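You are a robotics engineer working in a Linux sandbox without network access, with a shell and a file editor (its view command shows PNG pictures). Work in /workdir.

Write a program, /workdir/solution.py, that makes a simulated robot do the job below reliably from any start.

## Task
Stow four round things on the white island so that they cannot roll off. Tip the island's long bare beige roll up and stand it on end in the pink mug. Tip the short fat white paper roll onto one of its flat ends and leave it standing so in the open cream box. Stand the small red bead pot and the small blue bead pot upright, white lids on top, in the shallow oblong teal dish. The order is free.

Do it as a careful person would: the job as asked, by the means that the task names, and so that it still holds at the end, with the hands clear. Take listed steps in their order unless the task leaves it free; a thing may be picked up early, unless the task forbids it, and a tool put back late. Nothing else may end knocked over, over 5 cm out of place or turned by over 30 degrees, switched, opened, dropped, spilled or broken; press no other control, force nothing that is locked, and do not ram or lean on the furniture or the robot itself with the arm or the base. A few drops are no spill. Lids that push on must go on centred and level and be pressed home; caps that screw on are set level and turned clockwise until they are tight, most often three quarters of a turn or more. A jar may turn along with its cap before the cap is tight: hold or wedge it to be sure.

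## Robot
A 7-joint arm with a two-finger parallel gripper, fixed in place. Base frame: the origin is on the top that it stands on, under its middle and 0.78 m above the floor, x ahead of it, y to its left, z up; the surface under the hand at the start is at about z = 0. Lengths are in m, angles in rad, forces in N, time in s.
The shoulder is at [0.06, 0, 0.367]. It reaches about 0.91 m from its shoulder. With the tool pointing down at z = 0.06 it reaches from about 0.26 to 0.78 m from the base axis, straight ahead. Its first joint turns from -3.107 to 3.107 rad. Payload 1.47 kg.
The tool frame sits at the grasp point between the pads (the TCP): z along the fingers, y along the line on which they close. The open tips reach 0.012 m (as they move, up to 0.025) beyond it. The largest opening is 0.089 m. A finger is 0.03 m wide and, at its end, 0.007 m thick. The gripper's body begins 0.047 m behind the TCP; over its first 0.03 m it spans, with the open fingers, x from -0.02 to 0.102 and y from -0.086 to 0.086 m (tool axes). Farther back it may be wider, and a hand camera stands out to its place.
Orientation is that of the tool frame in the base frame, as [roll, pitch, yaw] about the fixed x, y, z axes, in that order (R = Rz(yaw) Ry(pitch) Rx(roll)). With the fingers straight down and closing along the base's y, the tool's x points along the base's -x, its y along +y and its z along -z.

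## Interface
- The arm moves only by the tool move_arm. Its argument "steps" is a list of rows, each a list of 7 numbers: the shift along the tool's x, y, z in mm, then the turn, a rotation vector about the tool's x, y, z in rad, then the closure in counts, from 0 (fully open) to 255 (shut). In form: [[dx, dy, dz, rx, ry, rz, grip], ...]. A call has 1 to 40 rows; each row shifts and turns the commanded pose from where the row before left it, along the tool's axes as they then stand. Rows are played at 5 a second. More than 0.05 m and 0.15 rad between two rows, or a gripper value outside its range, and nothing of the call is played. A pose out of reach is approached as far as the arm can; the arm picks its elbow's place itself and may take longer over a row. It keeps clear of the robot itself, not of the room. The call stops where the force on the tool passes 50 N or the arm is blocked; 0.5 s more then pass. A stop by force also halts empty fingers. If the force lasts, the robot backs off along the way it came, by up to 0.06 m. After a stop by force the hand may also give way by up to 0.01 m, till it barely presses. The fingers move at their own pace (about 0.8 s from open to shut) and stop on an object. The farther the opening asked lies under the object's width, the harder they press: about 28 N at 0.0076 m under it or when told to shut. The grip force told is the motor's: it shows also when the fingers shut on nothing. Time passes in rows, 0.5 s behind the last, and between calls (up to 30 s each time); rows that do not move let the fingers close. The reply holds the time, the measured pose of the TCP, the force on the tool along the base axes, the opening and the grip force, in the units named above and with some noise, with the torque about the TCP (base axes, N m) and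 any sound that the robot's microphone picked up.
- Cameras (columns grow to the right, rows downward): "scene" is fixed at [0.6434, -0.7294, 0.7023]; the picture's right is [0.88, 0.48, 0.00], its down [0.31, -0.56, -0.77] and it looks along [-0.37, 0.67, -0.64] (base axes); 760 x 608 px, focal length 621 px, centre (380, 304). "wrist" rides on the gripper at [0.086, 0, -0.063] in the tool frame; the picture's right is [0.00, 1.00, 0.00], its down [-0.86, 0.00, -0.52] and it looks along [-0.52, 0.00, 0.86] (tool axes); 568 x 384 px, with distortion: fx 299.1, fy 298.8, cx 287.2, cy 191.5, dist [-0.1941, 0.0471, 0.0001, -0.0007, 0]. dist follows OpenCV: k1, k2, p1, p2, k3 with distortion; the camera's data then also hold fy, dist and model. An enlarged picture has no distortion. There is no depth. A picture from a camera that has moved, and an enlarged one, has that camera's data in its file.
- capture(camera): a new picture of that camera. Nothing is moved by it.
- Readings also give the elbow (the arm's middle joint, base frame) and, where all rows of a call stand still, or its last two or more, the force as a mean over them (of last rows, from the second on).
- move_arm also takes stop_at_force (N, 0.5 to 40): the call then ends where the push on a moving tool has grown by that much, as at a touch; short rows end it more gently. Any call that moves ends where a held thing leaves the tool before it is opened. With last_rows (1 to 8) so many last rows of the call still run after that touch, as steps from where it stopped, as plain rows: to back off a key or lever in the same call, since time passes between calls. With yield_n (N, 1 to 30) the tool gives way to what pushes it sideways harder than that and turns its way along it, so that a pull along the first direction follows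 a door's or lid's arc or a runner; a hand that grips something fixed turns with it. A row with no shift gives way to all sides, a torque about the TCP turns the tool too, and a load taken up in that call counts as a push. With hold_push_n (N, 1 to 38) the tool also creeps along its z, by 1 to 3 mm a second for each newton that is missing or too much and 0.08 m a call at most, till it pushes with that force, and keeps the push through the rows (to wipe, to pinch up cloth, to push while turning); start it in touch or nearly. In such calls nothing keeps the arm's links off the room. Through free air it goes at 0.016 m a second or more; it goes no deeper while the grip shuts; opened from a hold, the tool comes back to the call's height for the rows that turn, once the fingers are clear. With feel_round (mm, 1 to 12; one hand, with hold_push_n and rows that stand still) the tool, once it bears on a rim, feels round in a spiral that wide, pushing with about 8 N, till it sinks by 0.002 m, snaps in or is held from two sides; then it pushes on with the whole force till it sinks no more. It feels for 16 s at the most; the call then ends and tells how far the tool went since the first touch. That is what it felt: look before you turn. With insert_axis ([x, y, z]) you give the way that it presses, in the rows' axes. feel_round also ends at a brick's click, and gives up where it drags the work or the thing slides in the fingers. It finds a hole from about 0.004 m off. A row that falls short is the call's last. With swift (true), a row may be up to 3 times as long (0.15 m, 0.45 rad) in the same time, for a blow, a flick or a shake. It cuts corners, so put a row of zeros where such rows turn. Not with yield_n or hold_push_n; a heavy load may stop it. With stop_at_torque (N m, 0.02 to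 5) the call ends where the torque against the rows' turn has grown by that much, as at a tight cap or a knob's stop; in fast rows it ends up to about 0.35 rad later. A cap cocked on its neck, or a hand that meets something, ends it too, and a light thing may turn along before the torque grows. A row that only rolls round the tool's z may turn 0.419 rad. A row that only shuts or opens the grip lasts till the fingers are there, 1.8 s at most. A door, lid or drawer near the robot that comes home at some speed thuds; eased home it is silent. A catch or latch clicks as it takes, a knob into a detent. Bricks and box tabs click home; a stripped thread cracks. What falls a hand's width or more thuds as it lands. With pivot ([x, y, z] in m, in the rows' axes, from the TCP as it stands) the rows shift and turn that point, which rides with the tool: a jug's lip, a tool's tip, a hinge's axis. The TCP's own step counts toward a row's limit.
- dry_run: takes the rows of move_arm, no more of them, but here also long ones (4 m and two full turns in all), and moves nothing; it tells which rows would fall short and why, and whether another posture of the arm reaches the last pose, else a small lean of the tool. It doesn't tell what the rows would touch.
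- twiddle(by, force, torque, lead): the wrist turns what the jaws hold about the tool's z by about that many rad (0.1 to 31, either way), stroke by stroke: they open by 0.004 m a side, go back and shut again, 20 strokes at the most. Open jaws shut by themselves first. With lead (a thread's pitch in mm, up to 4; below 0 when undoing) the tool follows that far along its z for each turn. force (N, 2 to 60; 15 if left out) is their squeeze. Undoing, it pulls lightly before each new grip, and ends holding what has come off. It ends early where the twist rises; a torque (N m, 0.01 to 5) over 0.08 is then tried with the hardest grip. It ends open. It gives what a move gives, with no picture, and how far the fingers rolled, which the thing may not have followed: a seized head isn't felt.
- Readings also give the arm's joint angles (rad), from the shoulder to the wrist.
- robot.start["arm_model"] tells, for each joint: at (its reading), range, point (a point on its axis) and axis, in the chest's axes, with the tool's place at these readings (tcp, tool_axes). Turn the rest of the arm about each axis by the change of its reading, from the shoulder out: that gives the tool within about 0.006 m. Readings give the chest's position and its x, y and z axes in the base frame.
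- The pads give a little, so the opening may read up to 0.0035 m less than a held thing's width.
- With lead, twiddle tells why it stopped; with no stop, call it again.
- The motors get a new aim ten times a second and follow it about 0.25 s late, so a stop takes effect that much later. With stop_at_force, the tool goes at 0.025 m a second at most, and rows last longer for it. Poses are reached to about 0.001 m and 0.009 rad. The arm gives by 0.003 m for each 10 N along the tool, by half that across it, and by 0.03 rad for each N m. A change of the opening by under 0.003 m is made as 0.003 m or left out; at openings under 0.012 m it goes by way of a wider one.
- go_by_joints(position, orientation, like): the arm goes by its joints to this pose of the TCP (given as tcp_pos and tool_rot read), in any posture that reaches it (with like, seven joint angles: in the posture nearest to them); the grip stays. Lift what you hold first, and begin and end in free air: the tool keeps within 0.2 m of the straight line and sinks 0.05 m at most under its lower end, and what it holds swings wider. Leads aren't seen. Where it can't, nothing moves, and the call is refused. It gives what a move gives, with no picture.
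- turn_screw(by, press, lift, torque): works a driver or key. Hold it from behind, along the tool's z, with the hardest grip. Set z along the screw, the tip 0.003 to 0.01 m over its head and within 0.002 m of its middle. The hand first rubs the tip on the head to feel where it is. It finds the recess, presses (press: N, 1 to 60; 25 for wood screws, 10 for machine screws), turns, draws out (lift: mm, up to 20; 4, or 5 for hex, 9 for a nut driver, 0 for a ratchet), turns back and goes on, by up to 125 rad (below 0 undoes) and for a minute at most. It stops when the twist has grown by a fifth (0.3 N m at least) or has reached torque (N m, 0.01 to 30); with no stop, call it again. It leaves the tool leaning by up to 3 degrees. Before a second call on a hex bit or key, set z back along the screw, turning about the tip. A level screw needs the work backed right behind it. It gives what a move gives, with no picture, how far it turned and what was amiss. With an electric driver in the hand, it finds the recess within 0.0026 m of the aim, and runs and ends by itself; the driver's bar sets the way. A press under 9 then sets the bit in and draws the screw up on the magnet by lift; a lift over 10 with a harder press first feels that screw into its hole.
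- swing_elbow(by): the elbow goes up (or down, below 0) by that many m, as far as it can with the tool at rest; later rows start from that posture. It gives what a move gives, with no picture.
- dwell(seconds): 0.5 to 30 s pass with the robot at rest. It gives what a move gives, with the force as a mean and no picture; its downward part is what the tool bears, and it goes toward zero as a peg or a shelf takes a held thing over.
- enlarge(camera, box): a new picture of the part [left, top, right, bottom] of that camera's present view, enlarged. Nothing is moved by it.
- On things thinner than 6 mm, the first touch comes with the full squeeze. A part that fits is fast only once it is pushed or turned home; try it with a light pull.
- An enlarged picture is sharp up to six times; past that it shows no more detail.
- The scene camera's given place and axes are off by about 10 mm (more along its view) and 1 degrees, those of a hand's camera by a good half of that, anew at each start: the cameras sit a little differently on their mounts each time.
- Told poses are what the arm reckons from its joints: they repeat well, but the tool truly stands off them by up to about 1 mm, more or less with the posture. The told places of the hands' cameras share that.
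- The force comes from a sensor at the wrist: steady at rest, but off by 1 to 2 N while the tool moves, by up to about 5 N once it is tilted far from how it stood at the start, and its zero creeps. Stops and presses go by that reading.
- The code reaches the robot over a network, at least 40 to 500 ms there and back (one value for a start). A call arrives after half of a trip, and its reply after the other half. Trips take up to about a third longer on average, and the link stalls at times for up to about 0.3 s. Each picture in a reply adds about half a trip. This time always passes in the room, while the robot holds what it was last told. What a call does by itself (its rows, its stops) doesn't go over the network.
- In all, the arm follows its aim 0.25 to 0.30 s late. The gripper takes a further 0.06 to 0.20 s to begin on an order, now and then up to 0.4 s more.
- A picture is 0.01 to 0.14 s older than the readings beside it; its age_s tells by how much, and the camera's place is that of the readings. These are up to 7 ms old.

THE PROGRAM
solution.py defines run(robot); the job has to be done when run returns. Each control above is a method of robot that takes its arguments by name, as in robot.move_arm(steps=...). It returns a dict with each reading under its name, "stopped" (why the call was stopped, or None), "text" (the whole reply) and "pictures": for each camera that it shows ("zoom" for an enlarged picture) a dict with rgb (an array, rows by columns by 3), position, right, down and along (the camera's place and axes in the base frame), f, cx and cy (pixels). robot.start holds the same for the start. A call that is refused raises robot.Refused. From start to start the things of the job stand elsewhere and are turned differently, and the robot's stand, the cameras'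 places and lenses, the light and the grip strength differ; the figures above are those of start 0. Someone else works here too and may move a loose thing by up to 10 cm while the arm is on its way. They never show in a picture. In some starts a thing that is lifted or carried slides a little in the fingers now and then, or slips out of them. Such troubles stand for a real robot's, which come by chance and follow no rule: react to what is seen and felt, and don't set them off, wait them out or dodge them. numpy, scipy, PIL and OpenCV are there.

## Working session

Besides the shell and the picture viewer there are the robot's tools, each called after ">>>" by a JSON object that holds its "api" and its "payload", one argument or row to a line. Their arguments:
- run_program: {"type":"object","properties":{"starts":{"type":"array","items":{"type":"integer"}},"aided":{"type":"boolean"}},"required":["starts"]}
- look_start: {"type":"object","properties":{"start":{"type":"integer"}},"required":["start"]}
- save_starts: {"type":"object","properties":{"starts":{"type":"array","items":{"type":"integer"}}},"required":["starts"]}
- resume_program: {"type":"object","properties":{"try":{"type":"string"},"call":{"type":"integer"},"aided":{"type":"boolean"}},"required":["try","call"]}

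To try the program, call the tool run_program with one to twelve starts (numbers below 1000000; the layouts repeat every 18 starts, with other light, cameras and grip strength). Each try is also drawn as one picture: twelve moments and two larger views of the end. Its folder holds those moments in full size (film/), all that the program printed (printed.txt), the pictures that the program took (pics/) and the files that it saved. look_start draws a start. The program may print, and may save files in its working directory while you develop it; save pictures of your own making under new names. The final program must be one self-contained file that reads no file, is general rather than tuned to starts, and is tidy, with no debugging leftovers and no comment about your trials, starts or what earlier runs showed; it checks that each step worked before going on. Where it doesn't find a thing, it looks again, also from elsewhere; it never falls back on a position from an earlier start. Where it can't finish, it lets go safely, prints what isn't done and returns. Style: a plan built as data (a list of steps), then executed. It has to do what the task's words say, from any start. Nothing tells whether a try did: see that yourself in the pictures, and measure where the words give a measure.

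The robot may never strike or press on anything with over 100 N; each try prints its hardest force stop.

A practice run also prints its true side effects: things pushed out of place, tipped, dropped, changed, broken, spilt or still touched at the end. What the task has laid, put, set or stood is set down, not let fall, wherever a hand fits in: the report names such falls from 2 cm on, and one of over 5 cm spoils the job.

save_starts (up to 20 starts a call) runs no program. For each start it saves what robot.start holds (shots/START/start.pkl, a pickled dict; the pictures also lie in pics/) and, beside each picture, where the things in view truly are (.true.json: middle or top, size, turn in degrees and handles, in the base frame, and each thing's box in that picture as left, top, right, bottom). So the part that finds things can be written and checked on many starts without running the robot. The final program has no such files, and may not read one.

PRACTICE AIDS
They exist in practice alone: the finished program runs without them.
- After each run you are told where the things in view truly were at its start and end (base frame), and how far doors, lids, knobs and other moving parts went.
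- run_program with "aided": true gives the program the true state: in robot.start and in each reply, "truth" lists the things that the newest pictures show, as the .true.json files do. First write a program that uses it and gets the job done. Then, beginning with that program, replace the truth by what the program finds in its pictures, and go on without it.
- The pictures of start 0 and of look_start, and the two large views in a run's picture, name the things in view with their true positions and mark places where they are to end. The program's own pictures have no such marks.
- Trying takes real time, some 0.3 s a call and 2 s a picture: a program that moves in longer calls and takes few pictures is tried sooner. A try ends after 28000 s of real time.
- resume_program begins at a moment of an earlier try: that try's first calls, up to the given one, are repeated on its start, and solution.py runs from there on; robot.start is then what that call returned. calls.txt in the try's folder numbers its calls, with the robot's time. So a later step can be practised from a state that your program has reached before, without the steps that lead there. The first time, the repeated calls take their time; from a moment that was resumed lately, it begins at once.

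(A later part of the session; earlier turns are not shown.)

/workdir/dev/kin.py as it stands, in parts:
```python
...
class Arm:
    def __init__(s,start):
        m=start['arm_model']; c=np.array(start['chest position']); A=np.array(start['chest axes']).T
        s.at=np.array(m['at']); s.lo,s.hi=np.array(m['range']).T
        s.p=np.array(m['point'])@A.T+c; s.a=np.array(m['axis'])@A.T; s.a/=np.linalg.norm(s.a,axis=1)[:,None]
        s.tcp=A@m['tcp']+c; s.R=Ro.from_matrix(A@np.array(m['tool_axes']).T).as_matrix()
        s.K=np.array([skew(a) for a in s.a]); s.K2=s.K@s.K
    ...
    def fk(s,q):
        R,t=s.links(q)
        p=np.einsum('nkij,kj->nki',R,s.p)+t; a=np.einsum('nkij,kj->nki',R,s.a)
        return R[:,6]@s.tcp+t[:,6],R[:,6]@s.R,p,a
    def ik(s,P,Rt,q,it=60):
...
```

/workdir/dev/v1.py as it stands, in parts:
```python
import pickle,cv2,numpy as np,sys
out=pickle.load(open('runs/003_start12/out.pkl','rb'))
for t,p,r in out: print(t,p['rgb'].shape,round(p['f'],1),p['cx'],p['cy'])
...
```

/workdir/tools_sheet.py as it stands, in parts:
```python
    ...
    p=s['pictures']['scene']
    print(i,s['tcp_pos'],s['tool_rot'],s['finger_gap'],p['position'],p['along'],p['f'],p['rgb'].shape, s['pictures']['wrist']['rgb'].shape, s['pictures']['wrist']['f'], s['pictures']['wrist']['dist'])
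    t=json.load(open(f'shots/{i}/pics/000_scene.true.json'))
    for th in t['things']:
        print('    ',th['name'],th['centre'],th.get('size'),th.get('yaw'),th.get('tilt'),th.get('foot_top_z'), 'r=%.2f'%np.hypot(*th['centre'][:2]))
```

View /workdir/pics/a.png

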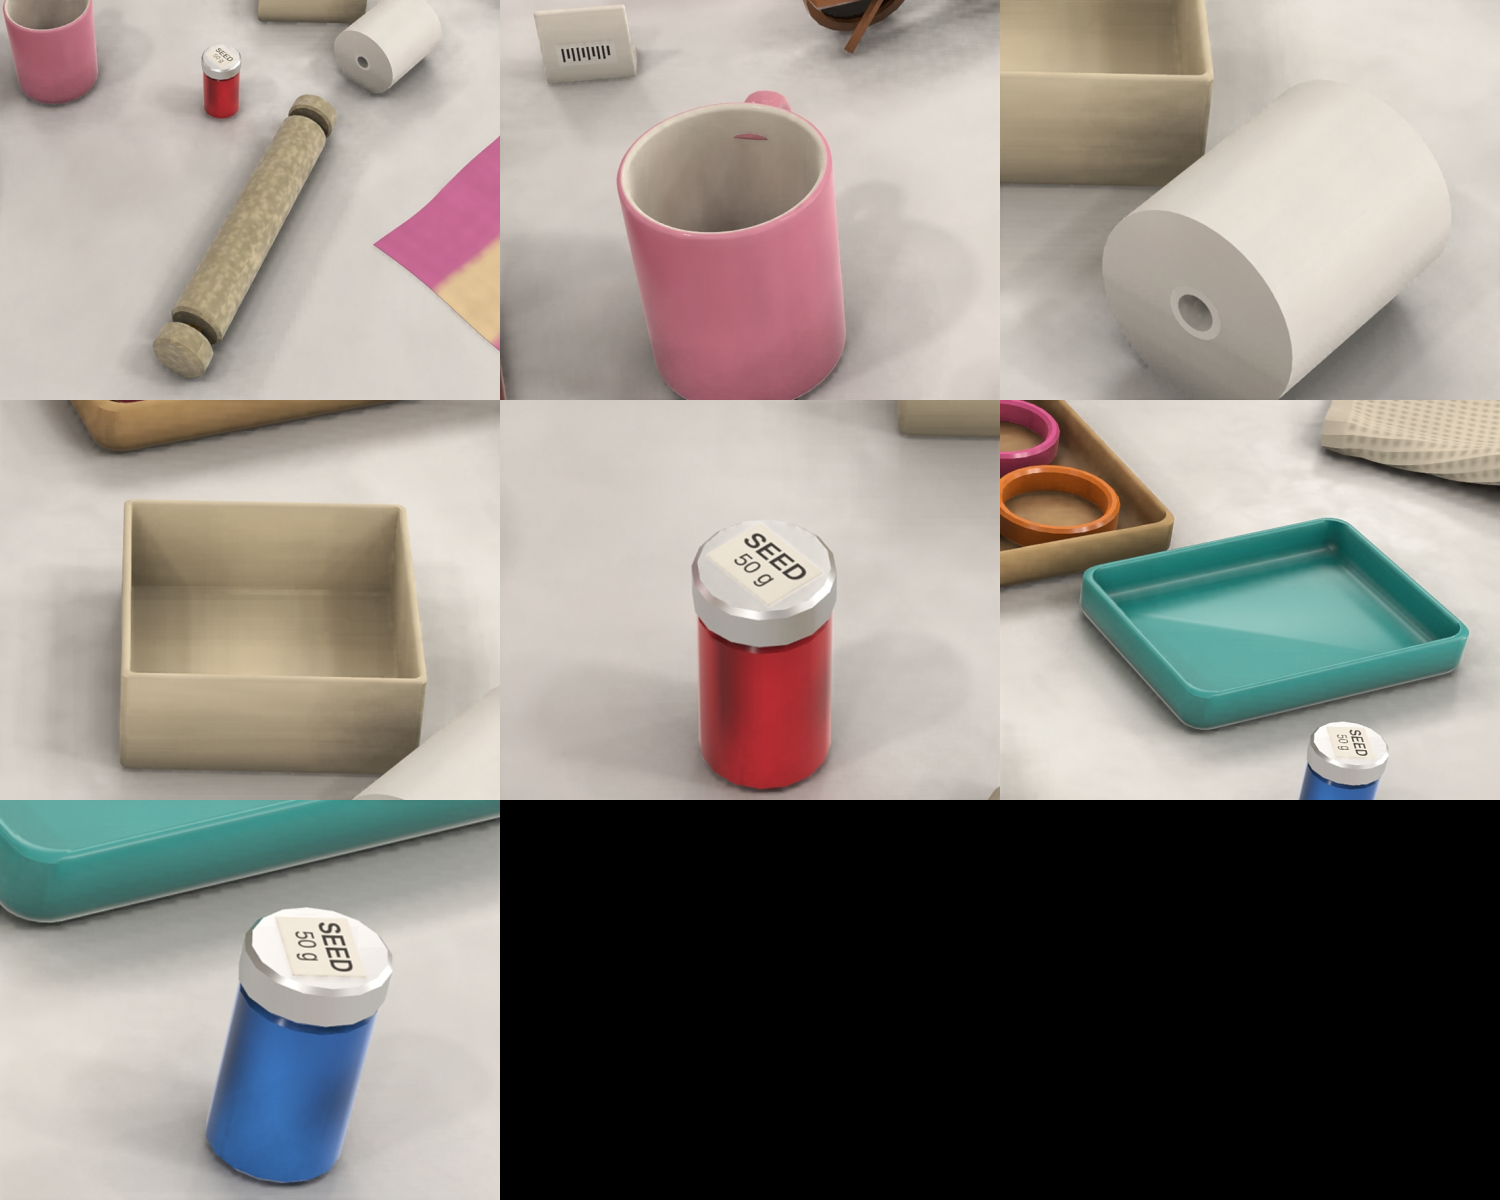

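View /workdir/pics/b.png

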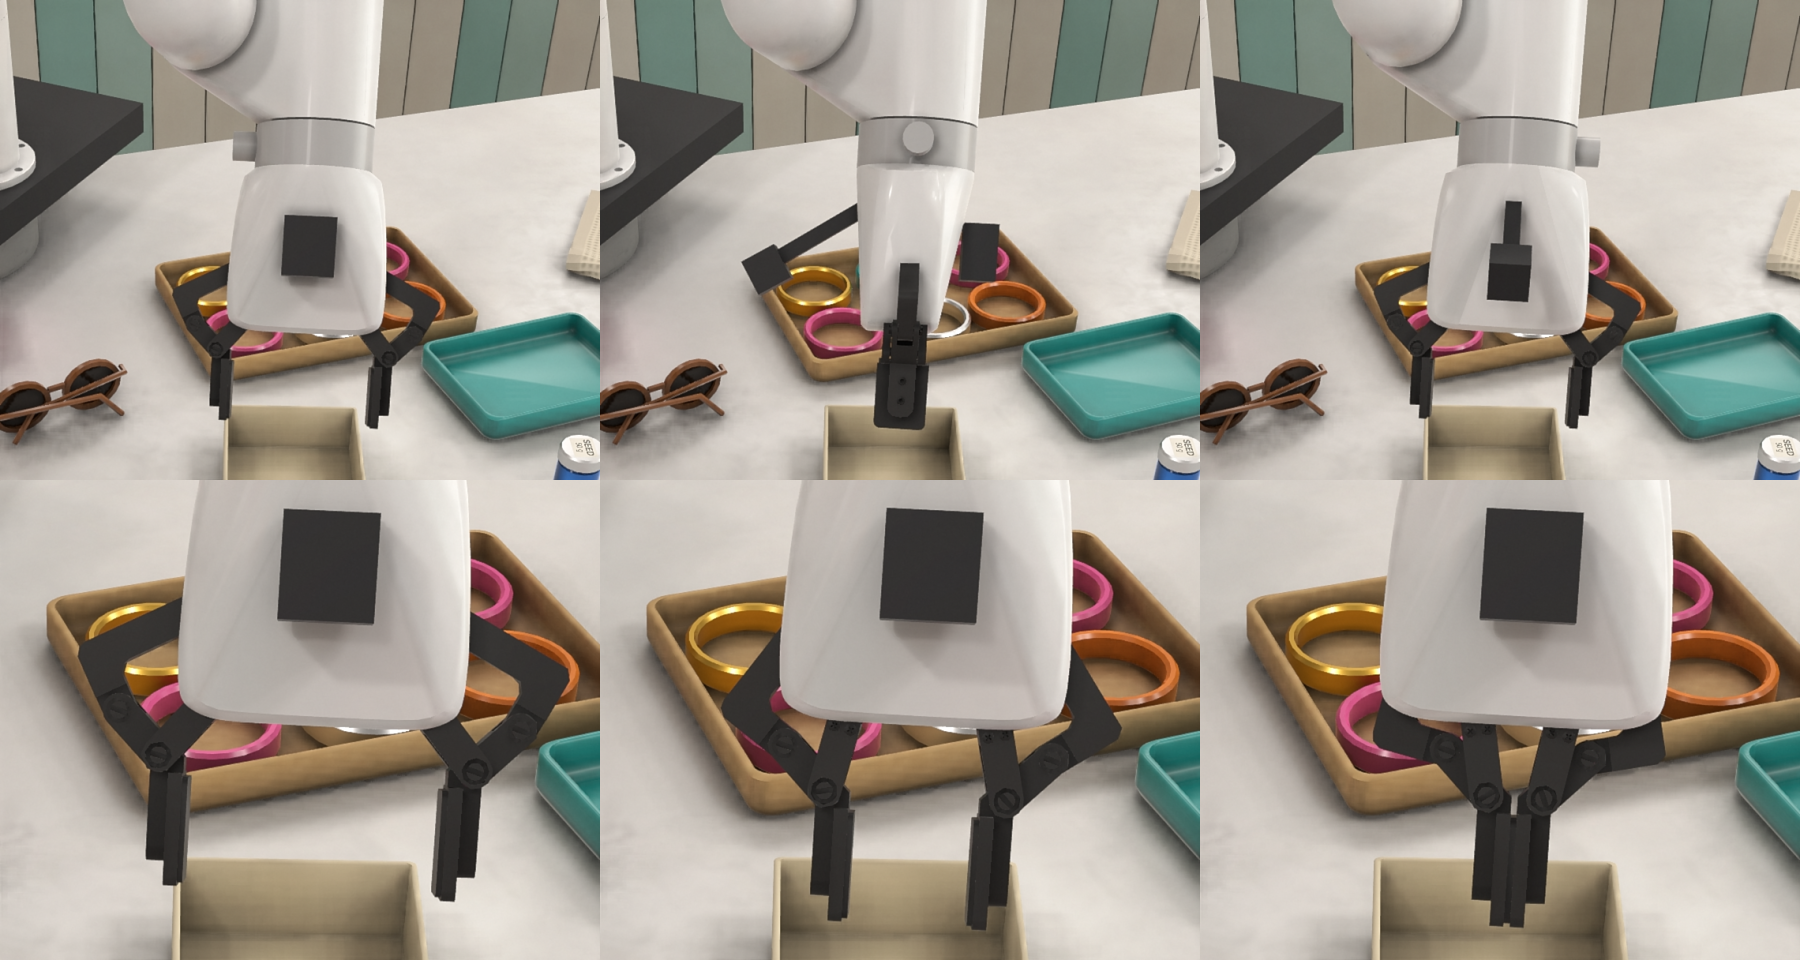

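```bash
cd /workdir && cat > dev/v2.py <<'E'
import pickle,cv2,numpy as np,sys
from scipy.spatial.transform import Rotation as Ro
out=pickle.load(open('runs/003_start12/out.pkl','rb'))
d={t:(p,r) for t,p,r in out}
def proj(c,P):
    D=P-c['position']; z=D@c['along']; return np.stack([c['cx']+c['f']*(D@c['right'])/z,c['cy']+c['f']*(D@c['down'])/z],-1)
ims=[]
for k,ax,z0 in(('g0',1,-250),('g1',0,-250),('grip66',1,-130),('grip135',1,-130)):
    p,r=d[k]; R=Ro.from_euler('xyz',r['tool_rot']).as_matrix(); T=np.array(r['tcp_pos'])
    sc=3
    U,V=np.meshgrid(np.arange(-130*sc,130*sc)/sc,np.arange(z0*sc,40*sc)/sc)
    P=T+(U[...,None]*R[:,ax]+V[...,None]*R[:,2])/1000
    uv=proj(p,P).astype(np.float32)
    im=cv2.remap(p['rgb'],uv[...,0],uv[...,1],cv2.INTER_LINEAR)
    im=np.ascontiguousarray((255*(im/255.)**0.6).astype(np.uint8))
    o=im.copy()
    for u in range(-120,130,20):
        cv2.line(o,((u+130)*sc,0),((u+130)*sc,im.shape[0]),(255,0,0) if u==0 else (0,0,255),1); cv2.putText(im,str(u),((u+130)*sc-10,12),0,0.4,(200,0,0),1);cv2.putText(o,str(u),((u+130)*sc-10,12),0,0.4,(200,0,0),1)
    for v in range(-240,40,20):
        cv2.line(o,(0,(v-z0)*sc),(im.shape[1],(v-z0)*sc),(255,0,0) if v==0 else (0,0,255),1); cv2.putText(im,str(v),(0,(v-z0)*sc),0,0.4,(200,0,0),1);cv2.putText(o,str(v),(0,(v-z0)*sc),0,0.4,(200,0,0),1)
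    ims.append(cv2.addWeighted(im,0.6,o,0.4,0)); print(k,r['finger_gap'])
cv2.imwrite('pics/a.png',np.vstack([np.hstack(ims[:2]),np.hstack(ims[2:])])[...,::-1])
E
python3 dev/v2.py
```

```text
g0 0.0888
g1 0.0888
grip66 0.0659
grip135 0.042
```

View /workdir/pics/a.png

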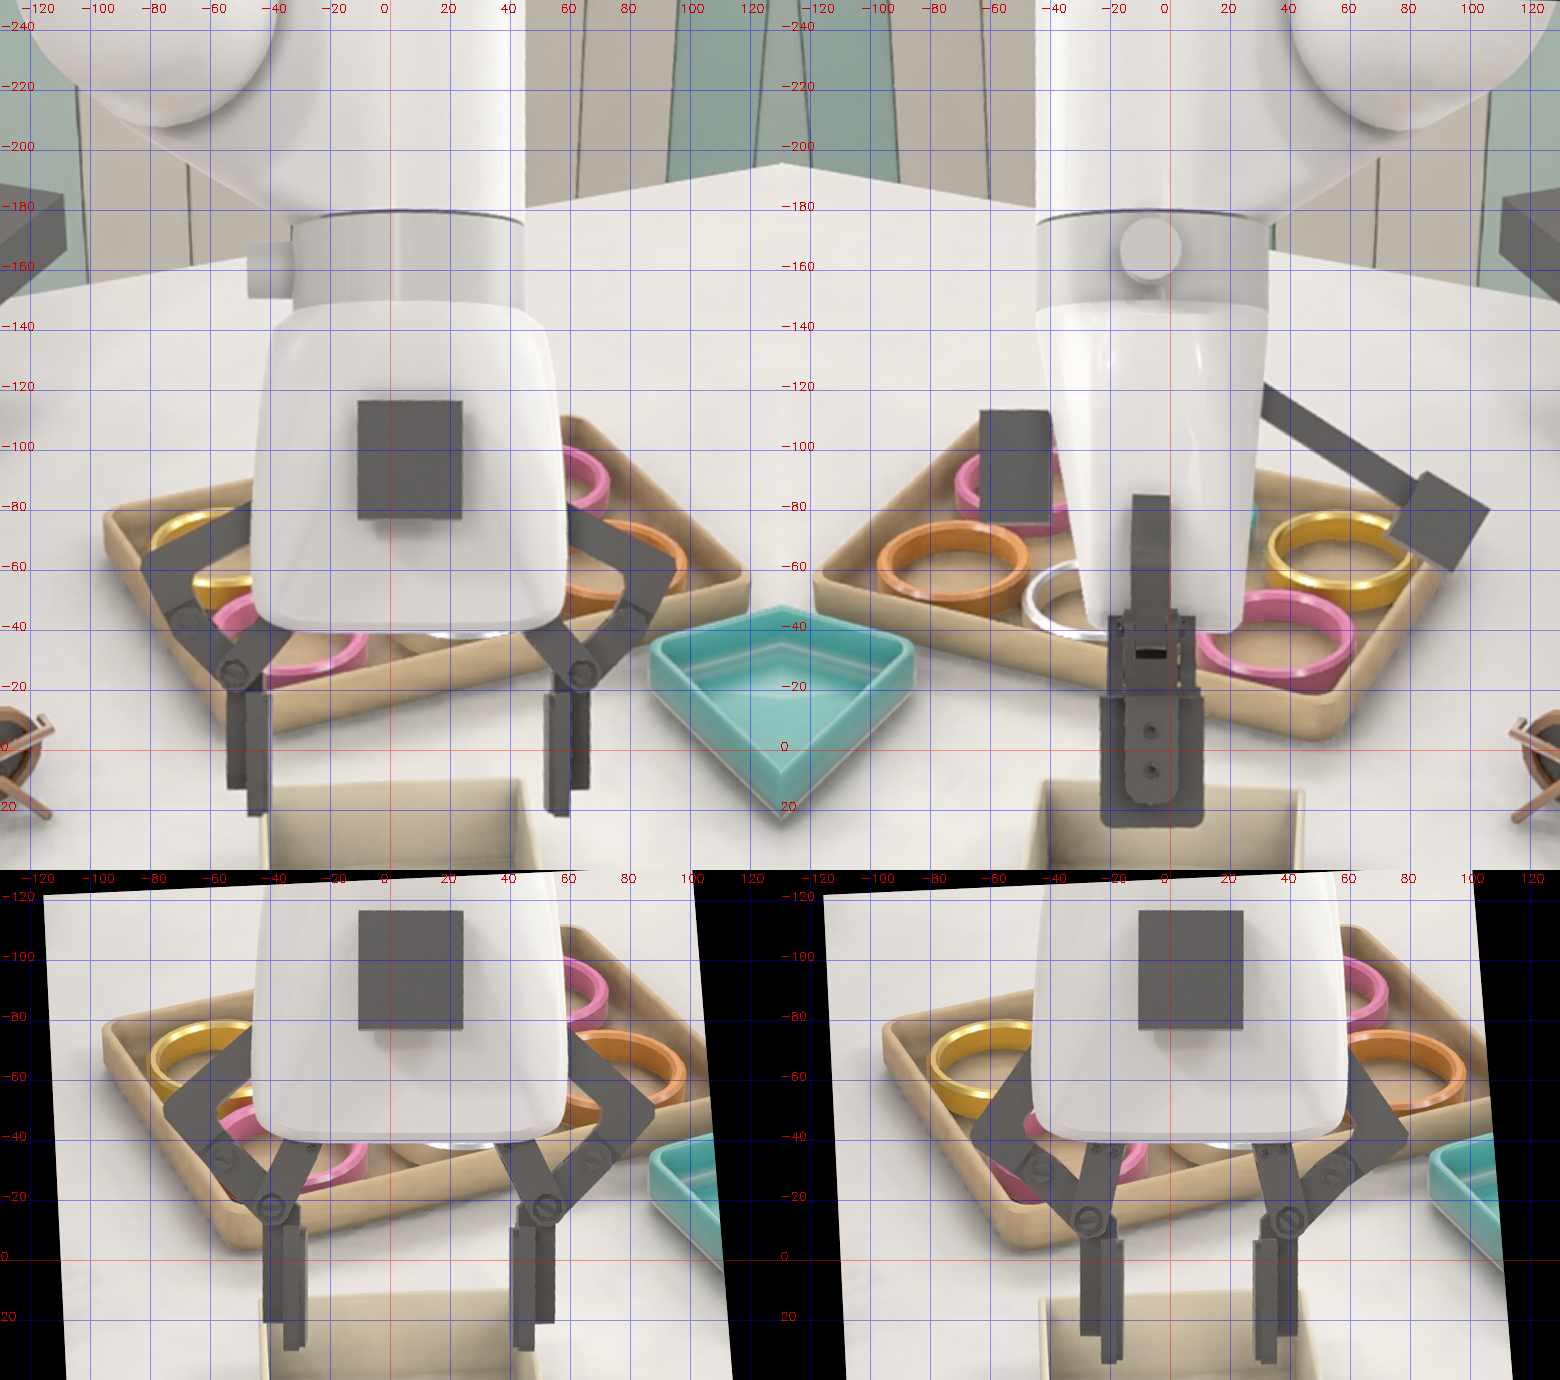

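```bash
cd /workdir && cat > dev/v3.py <<'E'
import pickle,cv2,numpy as np,sys
def proj(c,P):
    D=P-c['position']; z=D@c['along']; return np.stack([c['cx']+c['f']*(D@c['right'])/z,c['cy']+c['f']*(D@c['down'])/z],-1)
ims=[]
for i in(2,8,15,3,10,4):
    s=pickle.load(open(f'shots/{i}/start.pkl','rb')); p=s['pictures']['scene']
    U,V=np.meshgrid(np.arange(-250,250),np.arange(300,-200,-1))
    P=np.stack([U,V,U*0+100],-1)/1000
    uv=proj(p,P).astype(np.float32)
    im=cv2.remap(p['rgb'],uv[...,0],uv[...,1],cv2.INTER_LINEAR)
    im=np.ascontiguousarray((255*(im/255.)**0.6).astype(np.uint8)); o=im.copy()
    for u in range(-250,250,50):
        cv2.line(o,(u+250,0),(u+250,500),(255,0,0) if u==0 else (0,0,255),1); cv2.putText(im,str(u),(u+250,12),0,0.4,(200,0,0),1)
    for v in range(-200,300,50):
        cv2.line(o,(0,300-v),(500,300-v),(255,0,0) if v==0 else (0,0,255),1); cv2.putText(im,str(v),(0,300-v),0,0.4,(200,0,0),1)
    ims.append(cv2.addWeighted(im,0.7,o,0.3,0))
cv2.imwrite('pics/a.png',np.vstack([np.hstack(ims[:3]),np.hstack(ims[3:])])[...,::-1])
E
python3 dev/v3.py
```

```text
(no output)
```

View /workdir/pics/a.png

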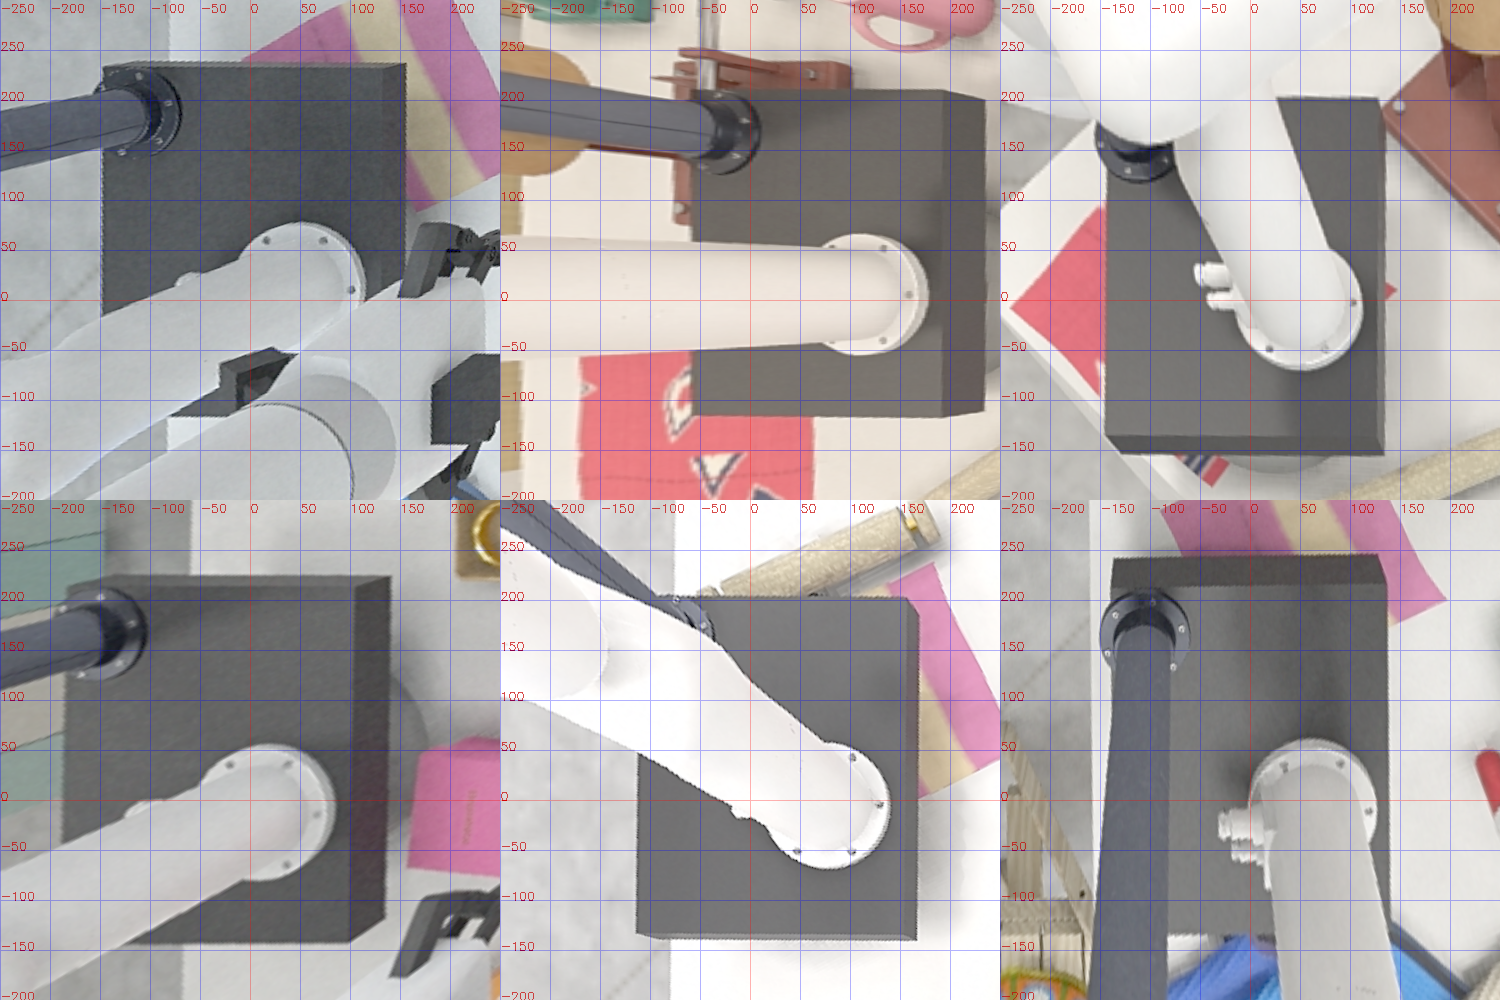

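View /workdir/runs/003_start12/film.png

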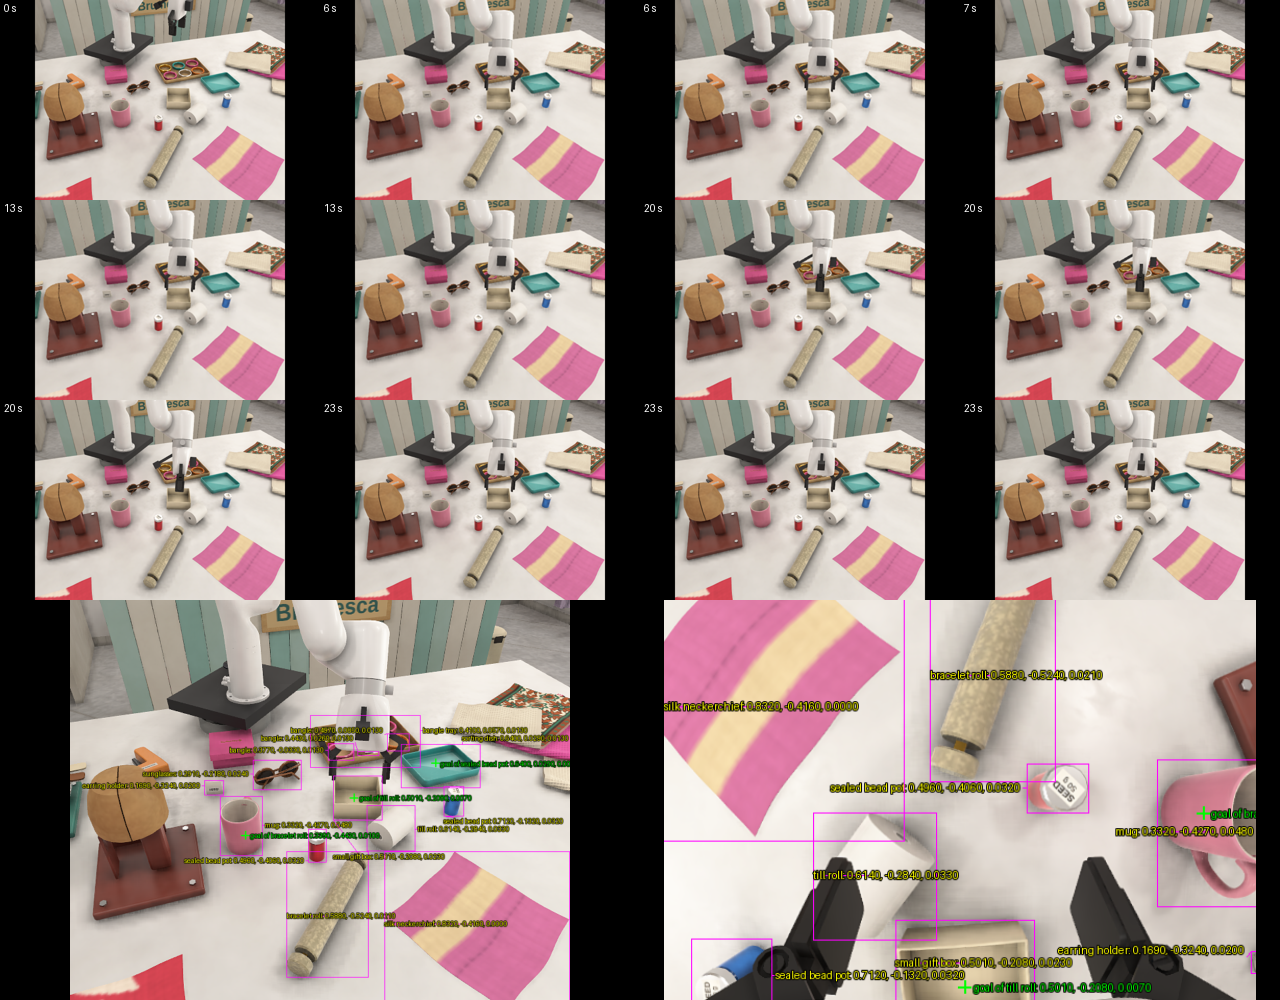

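```bash
cd /workdir && cat > dev/simple.py <<'E'
import numpy as np, pickle
from kin import *
Z=np.array([0,0,1.])
class H:
    def __init__(s,robot):
        s.r=robot; s.arm=Arm(robot.start); s.last=robot.start; s.g=0; s.out=[]; s.sync()
    def sync(s):
        s.P=np.array(s.last['tcp_pos']); s.R=Ro.from_euler('xyz',s.last['tool_rot']).as_matrix()
    def show(s,t):
        r=s.last; print(t,r['clock'],r['stopped'],r['tcp_pos'],'F',r['contact_force'],r.get('mean force'),'M',r['moment'],'gap',r['finger_gap'],r['grasp_force'],r['joint angles'], [l for l in r['text'].split('\n') if 'sound' in l or 'hear' in l])
    def line(s,P,R=None,step=0.02,**kw):
        R=s.R if R is None else R
        rv=Ro.from_matrix(s.R.T@R).as_rotvec(); n=int(max(1,np.ceil(np.linalg.norm(P-s.P)/step),np.ceil(np.linalg.norm(rv)/0.1)))
        rows=[];Rc=s.R
        for i in range(n):
            rows.append([*(Rc.T@(P-s.P)/n*1000),*(rv/n),s.g]); Rc=Rc@Ro.from_rotvec(rv/n).as_matrix()
        s.last=s.r.move_arm(steps=[[float(v) for v in r] for r in rows],**kw)
        if s.last['stopped']: s.sync()
        else: s.P,s.R=P,R
    def grip(s,g):
        s.g=g; s.last=s.r.move_arm(steps=[[0,0,0,0,0,0,g]])
    def go(s,P,R):
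        az=np.arctan2(P[1],P[0]-0.06)
        seeds=np.array([[az+b,0.3,-b,1.5,c,1.0,a] for a in(-2,0,2) for b in(-.5,0,.5) for c in(-1,0,1)])
        qq,e=s.arm.ik(P,R,seeds); x,_,p,_=s.arm.fk(qq); i=np.argmin(1000*e-p[:,3,2]+0.05*np.abs(qq-s.last['joint angles']).sum(1))
        s.last=s.r.go_by_joints(position=[float(v) for v in P],orientation=[float(v) for v in Ro.from_matrix(R).as_euler('xyz')],like=[float(v) for v in qq[i]]); s.P,s.R=P,R
        print('   like',qq[i].round(3),e[i])
    def pic(s,tag,cams=('scene',)):
        for c in cams:
            r=s.r.capture(camera=c); s.out.append((tag,c,r['pictures'][c],{k:v for k,v in s.last.items() if k!='pictures'},r['truth']))
        s.truth=r['truth']
    def find(s,n,k=0): return [t for t in s.truth if t['name']==n][k]
def frame(z,y):
    z=z/np.linalg.norm(z); y=y-z*(y@z); y/=np.linalg.norm(y); return np.column_stack([np.cross(y,z),y,z])
def tilted(az,th):
    """points along azimuth az, tilted th from down, th>0 camera up when az is the pointing way"""
    u=np.array([np.cos(az),np.sin(az),0]); z=np.sin(th)*u-np.cos(th)*Z; x=np.cos(th)*u+np.sin(th)*Z
    return np.column_stack([x,np.cross(z,x),z])
E
cat > solution.py <<'E'
import numpy as np, pickle, time, os, sys
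sys.path.insert(0,'/workdir/dev')
from simple import *
rad=np.radians
def run(robot):
    h=H(robot); h.truth=robot.start['truth']
    def pt(n):
        h.pic(n,('wrist','scene')); t=h.find(n); print('    TRUTH',t['centre'],t['yaw'],t['tilt'],t['foot_top_z'])
    try:
        t=h.find('bracelet roll'); c=np.array(t['centre']); az=rad(t['yaw']); u=np.array([np.cos(az),np.sin(az),0])
        mug=h.find('mug'); m=np.array(mug['centre'])-0.019*np.array([np.cos(rad(mug['yaw'])),np.sin(rad(mug['yaw'])),0]); m[2]=0
        for s,th in((0.09,0),(0.0,40),(0.04,40)):
            R=tilted(az,rad(th)); P=c-s*u; P[2]=0.027 if th==0 else 0.032
            h.grip(40); h.go(P+0.12*Z,R); h.last=robot.dwell(seconds=1); h.show('above'); h.line(P); h.show('at'); h.grip(255); h.show('shut'); pt('bracelet roll')
            h.line(P+0.08*Z); h.last=robot.dwell(seconds=2); h.show('lifted'); pt('bracelet roll')
            if s==0.04: break
            h.line(P-0.005*Z,stop_at_force=3); h.show('down'); h.grip(40); h.line(P+0.12*Z); pt('bracelet roll'); c=np.array(h.find('bracelet roll')['centre'])
        h.line(P+0.25*Z)
        R2=tilted(rad(30)+np.pi,rad(-50)); P2=m+[0,0,0.135+0.04+0.12]-0.011*np.array([np.cos(rad(30)),np.sin(rad(30)),0])
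        h.go(P2,R2); h.show('over mug'); pt('bracelet roll')
        h.line(P2-0.10*Z); h.show('in'); h.line(P2-0.13*Z,step=0.002,stop_at_force=3); h.show('touch'); pt('bracelet roll')
        h.grip(110); h.show('open'); h.grip(0);  pt('bracelet roll'); h.line(h.P-0.08*h.R[:,2]); h.last=robot.dwell(seconds=2); pt('bracelet roll')
        h.line(h.P+0.15*Z)
        t=h.find('till roll'); c=np.array(t['centre']); az=rad(t['yaw'])+np.pi; u=np.array([np.cos(az),np.sin(az),0])
        R=tilted(az-np.pi,rad(-35)); P=c-0.015*u
        h.go(P+0.3*Z,R); h.line(P+0.12*Z);h.last=robot.dwell(seconds=1); h.show('above'); pt('till roll'); h.line(P); h.show('at'); h.grip(255); h.show('shut'); pt('till roll')
        h.line(P+0.08*Z); h.last=robot.dwell(seconds=2); h.show('lifted'); pt('till roll')
        h.line(P+0.3*Z)
        b=np.array(h.find('small gift box')['centre']); R2=tilted(rad(20),rad(55)); P2=np.array([b[0],b[1],0.055+0.07])
        h.go(P2+0.25*Z,R2); h.line(P2); h.show('over box'); pt('till roll')
        h.line(P2-0.05*Z);h.show('in'); h.line(P2-0.08*Z,step=0.002,stop_at_force=3); h.show('touch'); pt('till roll'); h.grip(20); h.line(h.P-0.08*h.R[:,2]); pt('till roll')
    finally: pickle.dump(h.out,open('out.pkl','wb'))
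E
```

```text
(no output)
```

>>> {"api": "run_program", "payload": {
  "starts": [0],
  "aided": true
}}

```text
start 0: the program crashed; ended at 54 s after 45 calls; force stops 0; side effects: bracelet stand roll1 is still touched; picture: runs/004_start0/film.png
truly, at the start (base frame, m): bracelet roll middle [0.277, 0.308, 0.021], turned 155.0 degrees; mug middle [0.469, -0.008, 0.048], turned -132.0 degrees; till roll middle [0.626, -0.004, 0.033], turned -134.0 degrees; small gift box middle [0.513, -0.151, 0.023], turned -71.0 degrees; sealed bead pot middle [0.381, -0.129, 0.032], turned -123.0 degrees; sorting dish middle [0.334, -0.335, 0.013], turned 4.0 degrees; sealed bead pot middle [0.219, -0.245, 0.032], turned 34.0 degrees; silk neckerchief middle [0.158, 0.062, 0.0], its own corners [[0.238, -0.093, 0.001], [0.313, 0.134, 0.001], [0.083, 0.211, 0.001], [0.009, -0.016, 0.001]], 100% lying open; sunglasses middle [0.699, -0.136, 0.024], turned 57.0 degrees
truly, at the end (base frame, m): bracelet roll middle [0.274, 0.302, 0.271], turned 155.0 degrees; mug middle [0.469, -0.008, 0.048], turned -132.0 degrees; till roll middle [0.626, -0.004, 0.033], turned -134.0 degrees; small gift box middle [0.513, -0.151, 0.023], turned -71.0 degrees; sealed bead pot middle [0.381, -0.129, 0.032], turned -123.0 degrees; sorting dish middle [0.334, -0.335, 0.013], turned 4.0 degrees; sealed bead pot middle [0.219, -0.245, 0.032], turned 34.0 degrees; silk neckerchief middle [0.158, 0.062, 0.0], its own corners [[0.238, -0.093, 0.001], [0.313, 0.134, 0.001], [0.083, 0.211, 0.001], [0.009, -0.016, 0.001]], 100% lying open
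203, 1.1, 1.063, -2.934] []
    TRUTH [0.277, 0.307, 0.021] 155.0 3 [-0.001, 0.043]
lifted 32.1 None [0.2774, 0.3069, 0.1119] F [0.2, 0.5, -0.6] [0.2, 0.51, -0.64] M [-0.06, 0.03, 0.06] gap 0.042 27.8 [1.157, 0.447, -0.517, 2.283, 0.941, 1.124, -2.777] []
    TRUTH [0.277, 0.307, 0.101] 155.0 3 [0.079, 0.123]
down 36.5 stopped in row 5: the force on the tool changed by as much as was asked; the commanded pose now lies on the row's line, as far along as the tool got [0.2776, 0.3065, 0.0318] F [0.5, -0.1, 1.0] None M [-0.04, 0.09, 0.08] gap 0.042 27.5 [1.087, 0.689, -0.422, 2.201, 1.096, 1.065, -2.934] []
    TRUTH [0.275, 0.302, 0.021] 155.0 18 [-0.005, 0.048]
   like [ 1.068  0.368 -0.539  2.237  0.799  1.212 -2.724] 1.7009106224140883e-16
above 43.2 None [0.3113, 0.285, 0.152] F [0.4, 0.5, 0.2] [0.26, 0.48, 0.17] M [-0.07, 0.04, 0.07] gap 0.0748 0.1 [1.045, 0.367, -0.518, 2.234, 0.794, 1.211, -2.719] []
at 45.0 None [0.3115, 0.2856, 0.0321] F [0.2, 0.4, 0.2] None M [-0.05, 0.02, 0.05] gap 0.0748 0.1 [0.955, 0.707, -0.387, 2.142, 1.0, 1.082, -2.934] []
shut 47.3 None [0.312, 0.2847, 0.0317] F [0.3, 0.3, 0.6] [0.21, 0.42, 0.44] M [-0.08, 0.02, 0.06] gap 0.0416 27.8 [0.955, 0.707, -0.387, 2.143, 0.998, 1.082, -2.936] []
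    TRUTH [0.274, 0.302, 0.021] 155.0 18 [-0.005, 0.047]
lifted 51.5 None [0.3109, 0.285, 0.1121] F [0.4, 0.5, -0.5] [0.4, 0.46, -0.48] M [-0.07, 0.02, 0.07] gap 0.0416 27.3 [1.016, 0.471, -0.473, 2.225, 0.866, 1.154, -2.798] []
    TRUTH [0.274, 0.302, 0.101] 155.0 18 [0.073, 0.128]
Traceback (most recent call last):
  File "solution.py", line 20, in run
    h.go(P2,R2); h.show('over mug'); pt('bracelet roll')
    ~~~~^^^^^^^
  File "/workdir/dev/simple.py", line 26, in go
    s.last=s.r.go_by_joints(position=[float(v) for v in P],orientation=[float(v) for v in Ro.from_matrix(R).as_euler('xyz')],like=[float(v) for v in qq[i]]); s.P,s.R=P,R
           ~~~~~~~~~~~~~~~~^^^^^^^^^^^^^^^^^^^^^^^^^^^^^^^^^^^^^^^^^^^^^^^^^^^^^^^^^^^^^^^^^^^^^^^^^^^^^^^^^^^^^^^^^^^^^^^^^^^^^^^^^^^^^^^^^^^^^^^^^^^^^^^^^
Refused: it found no way there; nothing moved
```

```bash
cd /workdir && head -22 runs/004_start0/printed.txt | cut -c1-260; tail -8 runs/004_start0/calls.txt
```

```text
   like [ 1.497  0.169 -0.74   2.49   0.223  0.538 -2.134] 2.966096896442497e-16
above 4.5 None [0.3591, 0.2702, 0.1473] F [0.0, 0.0, 0.0] [0.04, -0.03, -0.05] M [-0.01, 0.0, 0.01] gap 0.0748 0.0 [1.424, 0.159, -0.67, 2.489, 0.19, 0.536, -2.112] []
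at 6.3 None [0.3581, 0.2708, 0.0265] F [0.1, 0.1, 0.0] None M [-0.01, 0.0, 0.01] gap 0.0748 0.0 [1.143, 0.553, -0.298, 2.409, 0.661, 0.253, -2.464] []
shut 8.2 None [0.358, 0.2703, 0.0268] F [0.2, 0.1, 0.0] [0.03, -0.03, 0.39] M [-0.04, -0.03, 0.0] gap 0.0416 27.3 [1.145, 0.552, -0.298, 2.41, 0.66, 0.253, -2.464] []
    TRUTH [0.277, 0.308, 0.021] 155.0 0 [0.0, 0.042]
lifted 12.3 None [0.3588, 0.2697, 0.1065] F [0.1, 0.1, -0.9] [0.03, 0.12, -0.88] M [-0.04, -0.04, 0.0] gap 0.0416 27.4 [1.337, 0.293, -0.552, 2.485, 0.363, 0.431, -2.236] []
    TRUTH [0.277, 0.308, 0.101] 155.0 1 [0.079, 0.122]
down 16.8 stopped in row 5: the force on the tool changed by as much as was asked; the commanded pose now lies on the row's line, as far along as the tool got [0.359, 0.2703, 0.0268] F [0.5, 0.2, -0.6] None M [-0.05, -0.01, 0.0] gap 0.0416 27.3 [1.147, 0.553, 
    TRUTH [0.277, 0.307, 0.021] 155.0 3 [-0.001, 0.043]
   like [ 1.274  0.346 -0.651  2.3    0.881  1.185 -2.705] 1.8276072572453196e-16
above 24.3 None [0.2773, 0.3071, 0.1517] F [0.2, 0.4, 0.1] [0.24, 0.4, 0.13] M [-0.05, 0.03, 0.05] gap 0.0752 0.2 [1.197, 0.328, -0.571, 2.304, 0.86, 1.161, -2.69] []
at 26.1 None [0.2777, 0.3067, 0.0317] F [0.3, 0.5, 0.2] None M [-0.07, 0.03, 0.07] gap 0.0752 0.1 [1.094, 0.689, -0.426, 2.201, 1.1, 1.065, -2.936] []
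shut 28.0 None [0.2773, 0.3067, 0.0319] F [0.0, 0.8, 0.2] [0.11, 0.57, 0.21] M [-0.04, 0.03, 0.05] gap 0.042 27.7 [1.093, 0.688, -0.426, 2.203, 1.1, 1.063, -2.934] []
    TRUTH [0.277, 0.307, 0.021] 155.0 3 [-0.001, 0.043]
lifted 32.1 None [0.2774, 0.3069, 0.1119] F [0.2, 0.5, -0.6] [0.2, 0.51, -0.64] M [-0.06, 0.03, 0.06] gap 0.042 27.8 [1.157, 0.447, -0.517, 2.283, 0.941, 1.124, -2.777] []
    TRUTH [0.277, 0.307, 0.101] 155.0 3 [0.079, 0.123]
down 36.5 stopped in row 5: the force on the tool changed by as much as was asked; the commanded pose now lies on the row's line, as far along as the tool got [0.2776, 0.3065, 0.0318] F [0.5, -0.1, 1.0] None M [-0.04, 0.09, 0.08] gap 0.042 27.5 [1.087, 0.689, 
    TRUTH [0.275, 0.302, 0.021] 155.0 18 [-0.005, 0.048]
   like [ 1.068  0.368 -0.539  2.237  0.799  1.212 -2.724] 1.7009106224140883e-16
above 43.2 None [0.3113, 0.285, 0.152] F [0.4, 0.5, 0.2] [0.26, 0.48, 0.17] M [-0.07, 0.04, 0.07] gap 0.0748 0.1 [1.045, 0.367, -0.518, 2.234, 0.794, 1.211, -2.719] []
at 45.0 None [0.3115, 0.2856, 0.0321] F [0.2, 0.4, 0.2] None M [-0.05, 0.02, 0.05] gap 0.0748 0.1 [0.955, 0.707, -0.387, 2.142, 1.0, 1.082, -2.934] []
shut 47.3 None [0.312, 0.2847, 0.0317] F [0.3, 0.3, 0.6] [0.21, 0.42, 0.44] M [-0.08, 0.02, 0.06] gap 0.0416 27.8 [0.955, 0.707, -0.387, 2.143, 0.998, 1.082, -2.936] []
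37 47.3 s move_arm
38 47.4 s capture
39 47.5 s capture
40 48.9 s move_arm
41 51.5 s dwell
42 51.5 s capture
43 51.6 s capture
44 54.1 s move_arm
```

```bash
cd /workdir && cat > dev/v4.py <<'E'
import pickle,cv2,numpy as np,sys
sys.path.insert(0,'dev')
from kin import *
def proj(c,P):
    D=P-c['position']; z=D@c['along']; return np.stack([c['cx']+c['f']*(D@c['right'])/z,c['cy']+c['f']*(D@c['down'])/z],-1),z
# link, (along own axis, along next axis, across) from the next joint's point, radius
L=[(0,(-.22,0,0),(0,0,0),.055),(0,(0,-.015,0),(0,.06,0),.06),
   (1,(.075,-.293,0),(.075,-.21,0),.055),(1,(.075,-.21,0),(0,-.13,0),.052),(1,(0,-.13,0),(0,-.06,0),.05),
   (2,(-.06,0,.05),(0,0,0),.052),(2,(0,.01,0),(0,-.07,0),.052),
   (3,(-.07,-.343,.078),(-.06,-.27,0),.05),(3,(-.06,-.27,0),(0,-.2,0),.047),
   (4,(-.2,0,0),(-.11,0,0),.045),(4,(-.11,0,0),(0,.05,0),.045),
   (5,(0,-.097,.076),(0,-.097,0),.045),(5,(0,-.11,0),(0,-.03,0),.043)]
ims=[]
for i in(10,15,13,7):
    s=pickle.load(open(f'shots/{i}/start.pkl','rb')); c=s['pictures']['scene']; arm=Arm(s)
    im=np.ascontiguousarray((255*(c['rgb']/255.)**2).astype(np.uint8))
    for k,A,B,r in L:
        F=np.array([arm.a[k],arm.a[k+1],np.cross(arm.a[k],arm.a[k+1])])
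        for t in np.linspace(0,1,3):
            P=arm.p[k+1]+((1-t)*np.array(A)+t*np.array(B))@F
            uv,z=proj(c,P); cv2.circle(im,tuple(int(v) for v in uv),int(r*c['f']/z),[(255,0,0),(0,160,0),(0,0,255),(255,120,0),(200,0,200),(0,180,180)][k],1)
    ims.append(im)
    if i==10:
        for k in range(6):
            F=np.array([arm.a[k],arm.a[k+1],np.cross(arm.a[k],arm.a[k+1])]); print(k,(F@(arm.p[k]-arm.p[k+1])).round(3))
cv2.imwrite('pics/a.png',np.vstack([np.hstack(ims[:2]),np.hstack(ims[2:])])[...,::-1])
E
python3 dev/v4.py
```

```text
0 [0. 0. 0.]
1 [-0.    -0.293 -0.   ]
2 [0.    0.    0.052]
3 [-0.    -0.343  0.078]
4 [0. 0. 0.]
5 [ 0.    -0.097  0.076]
```

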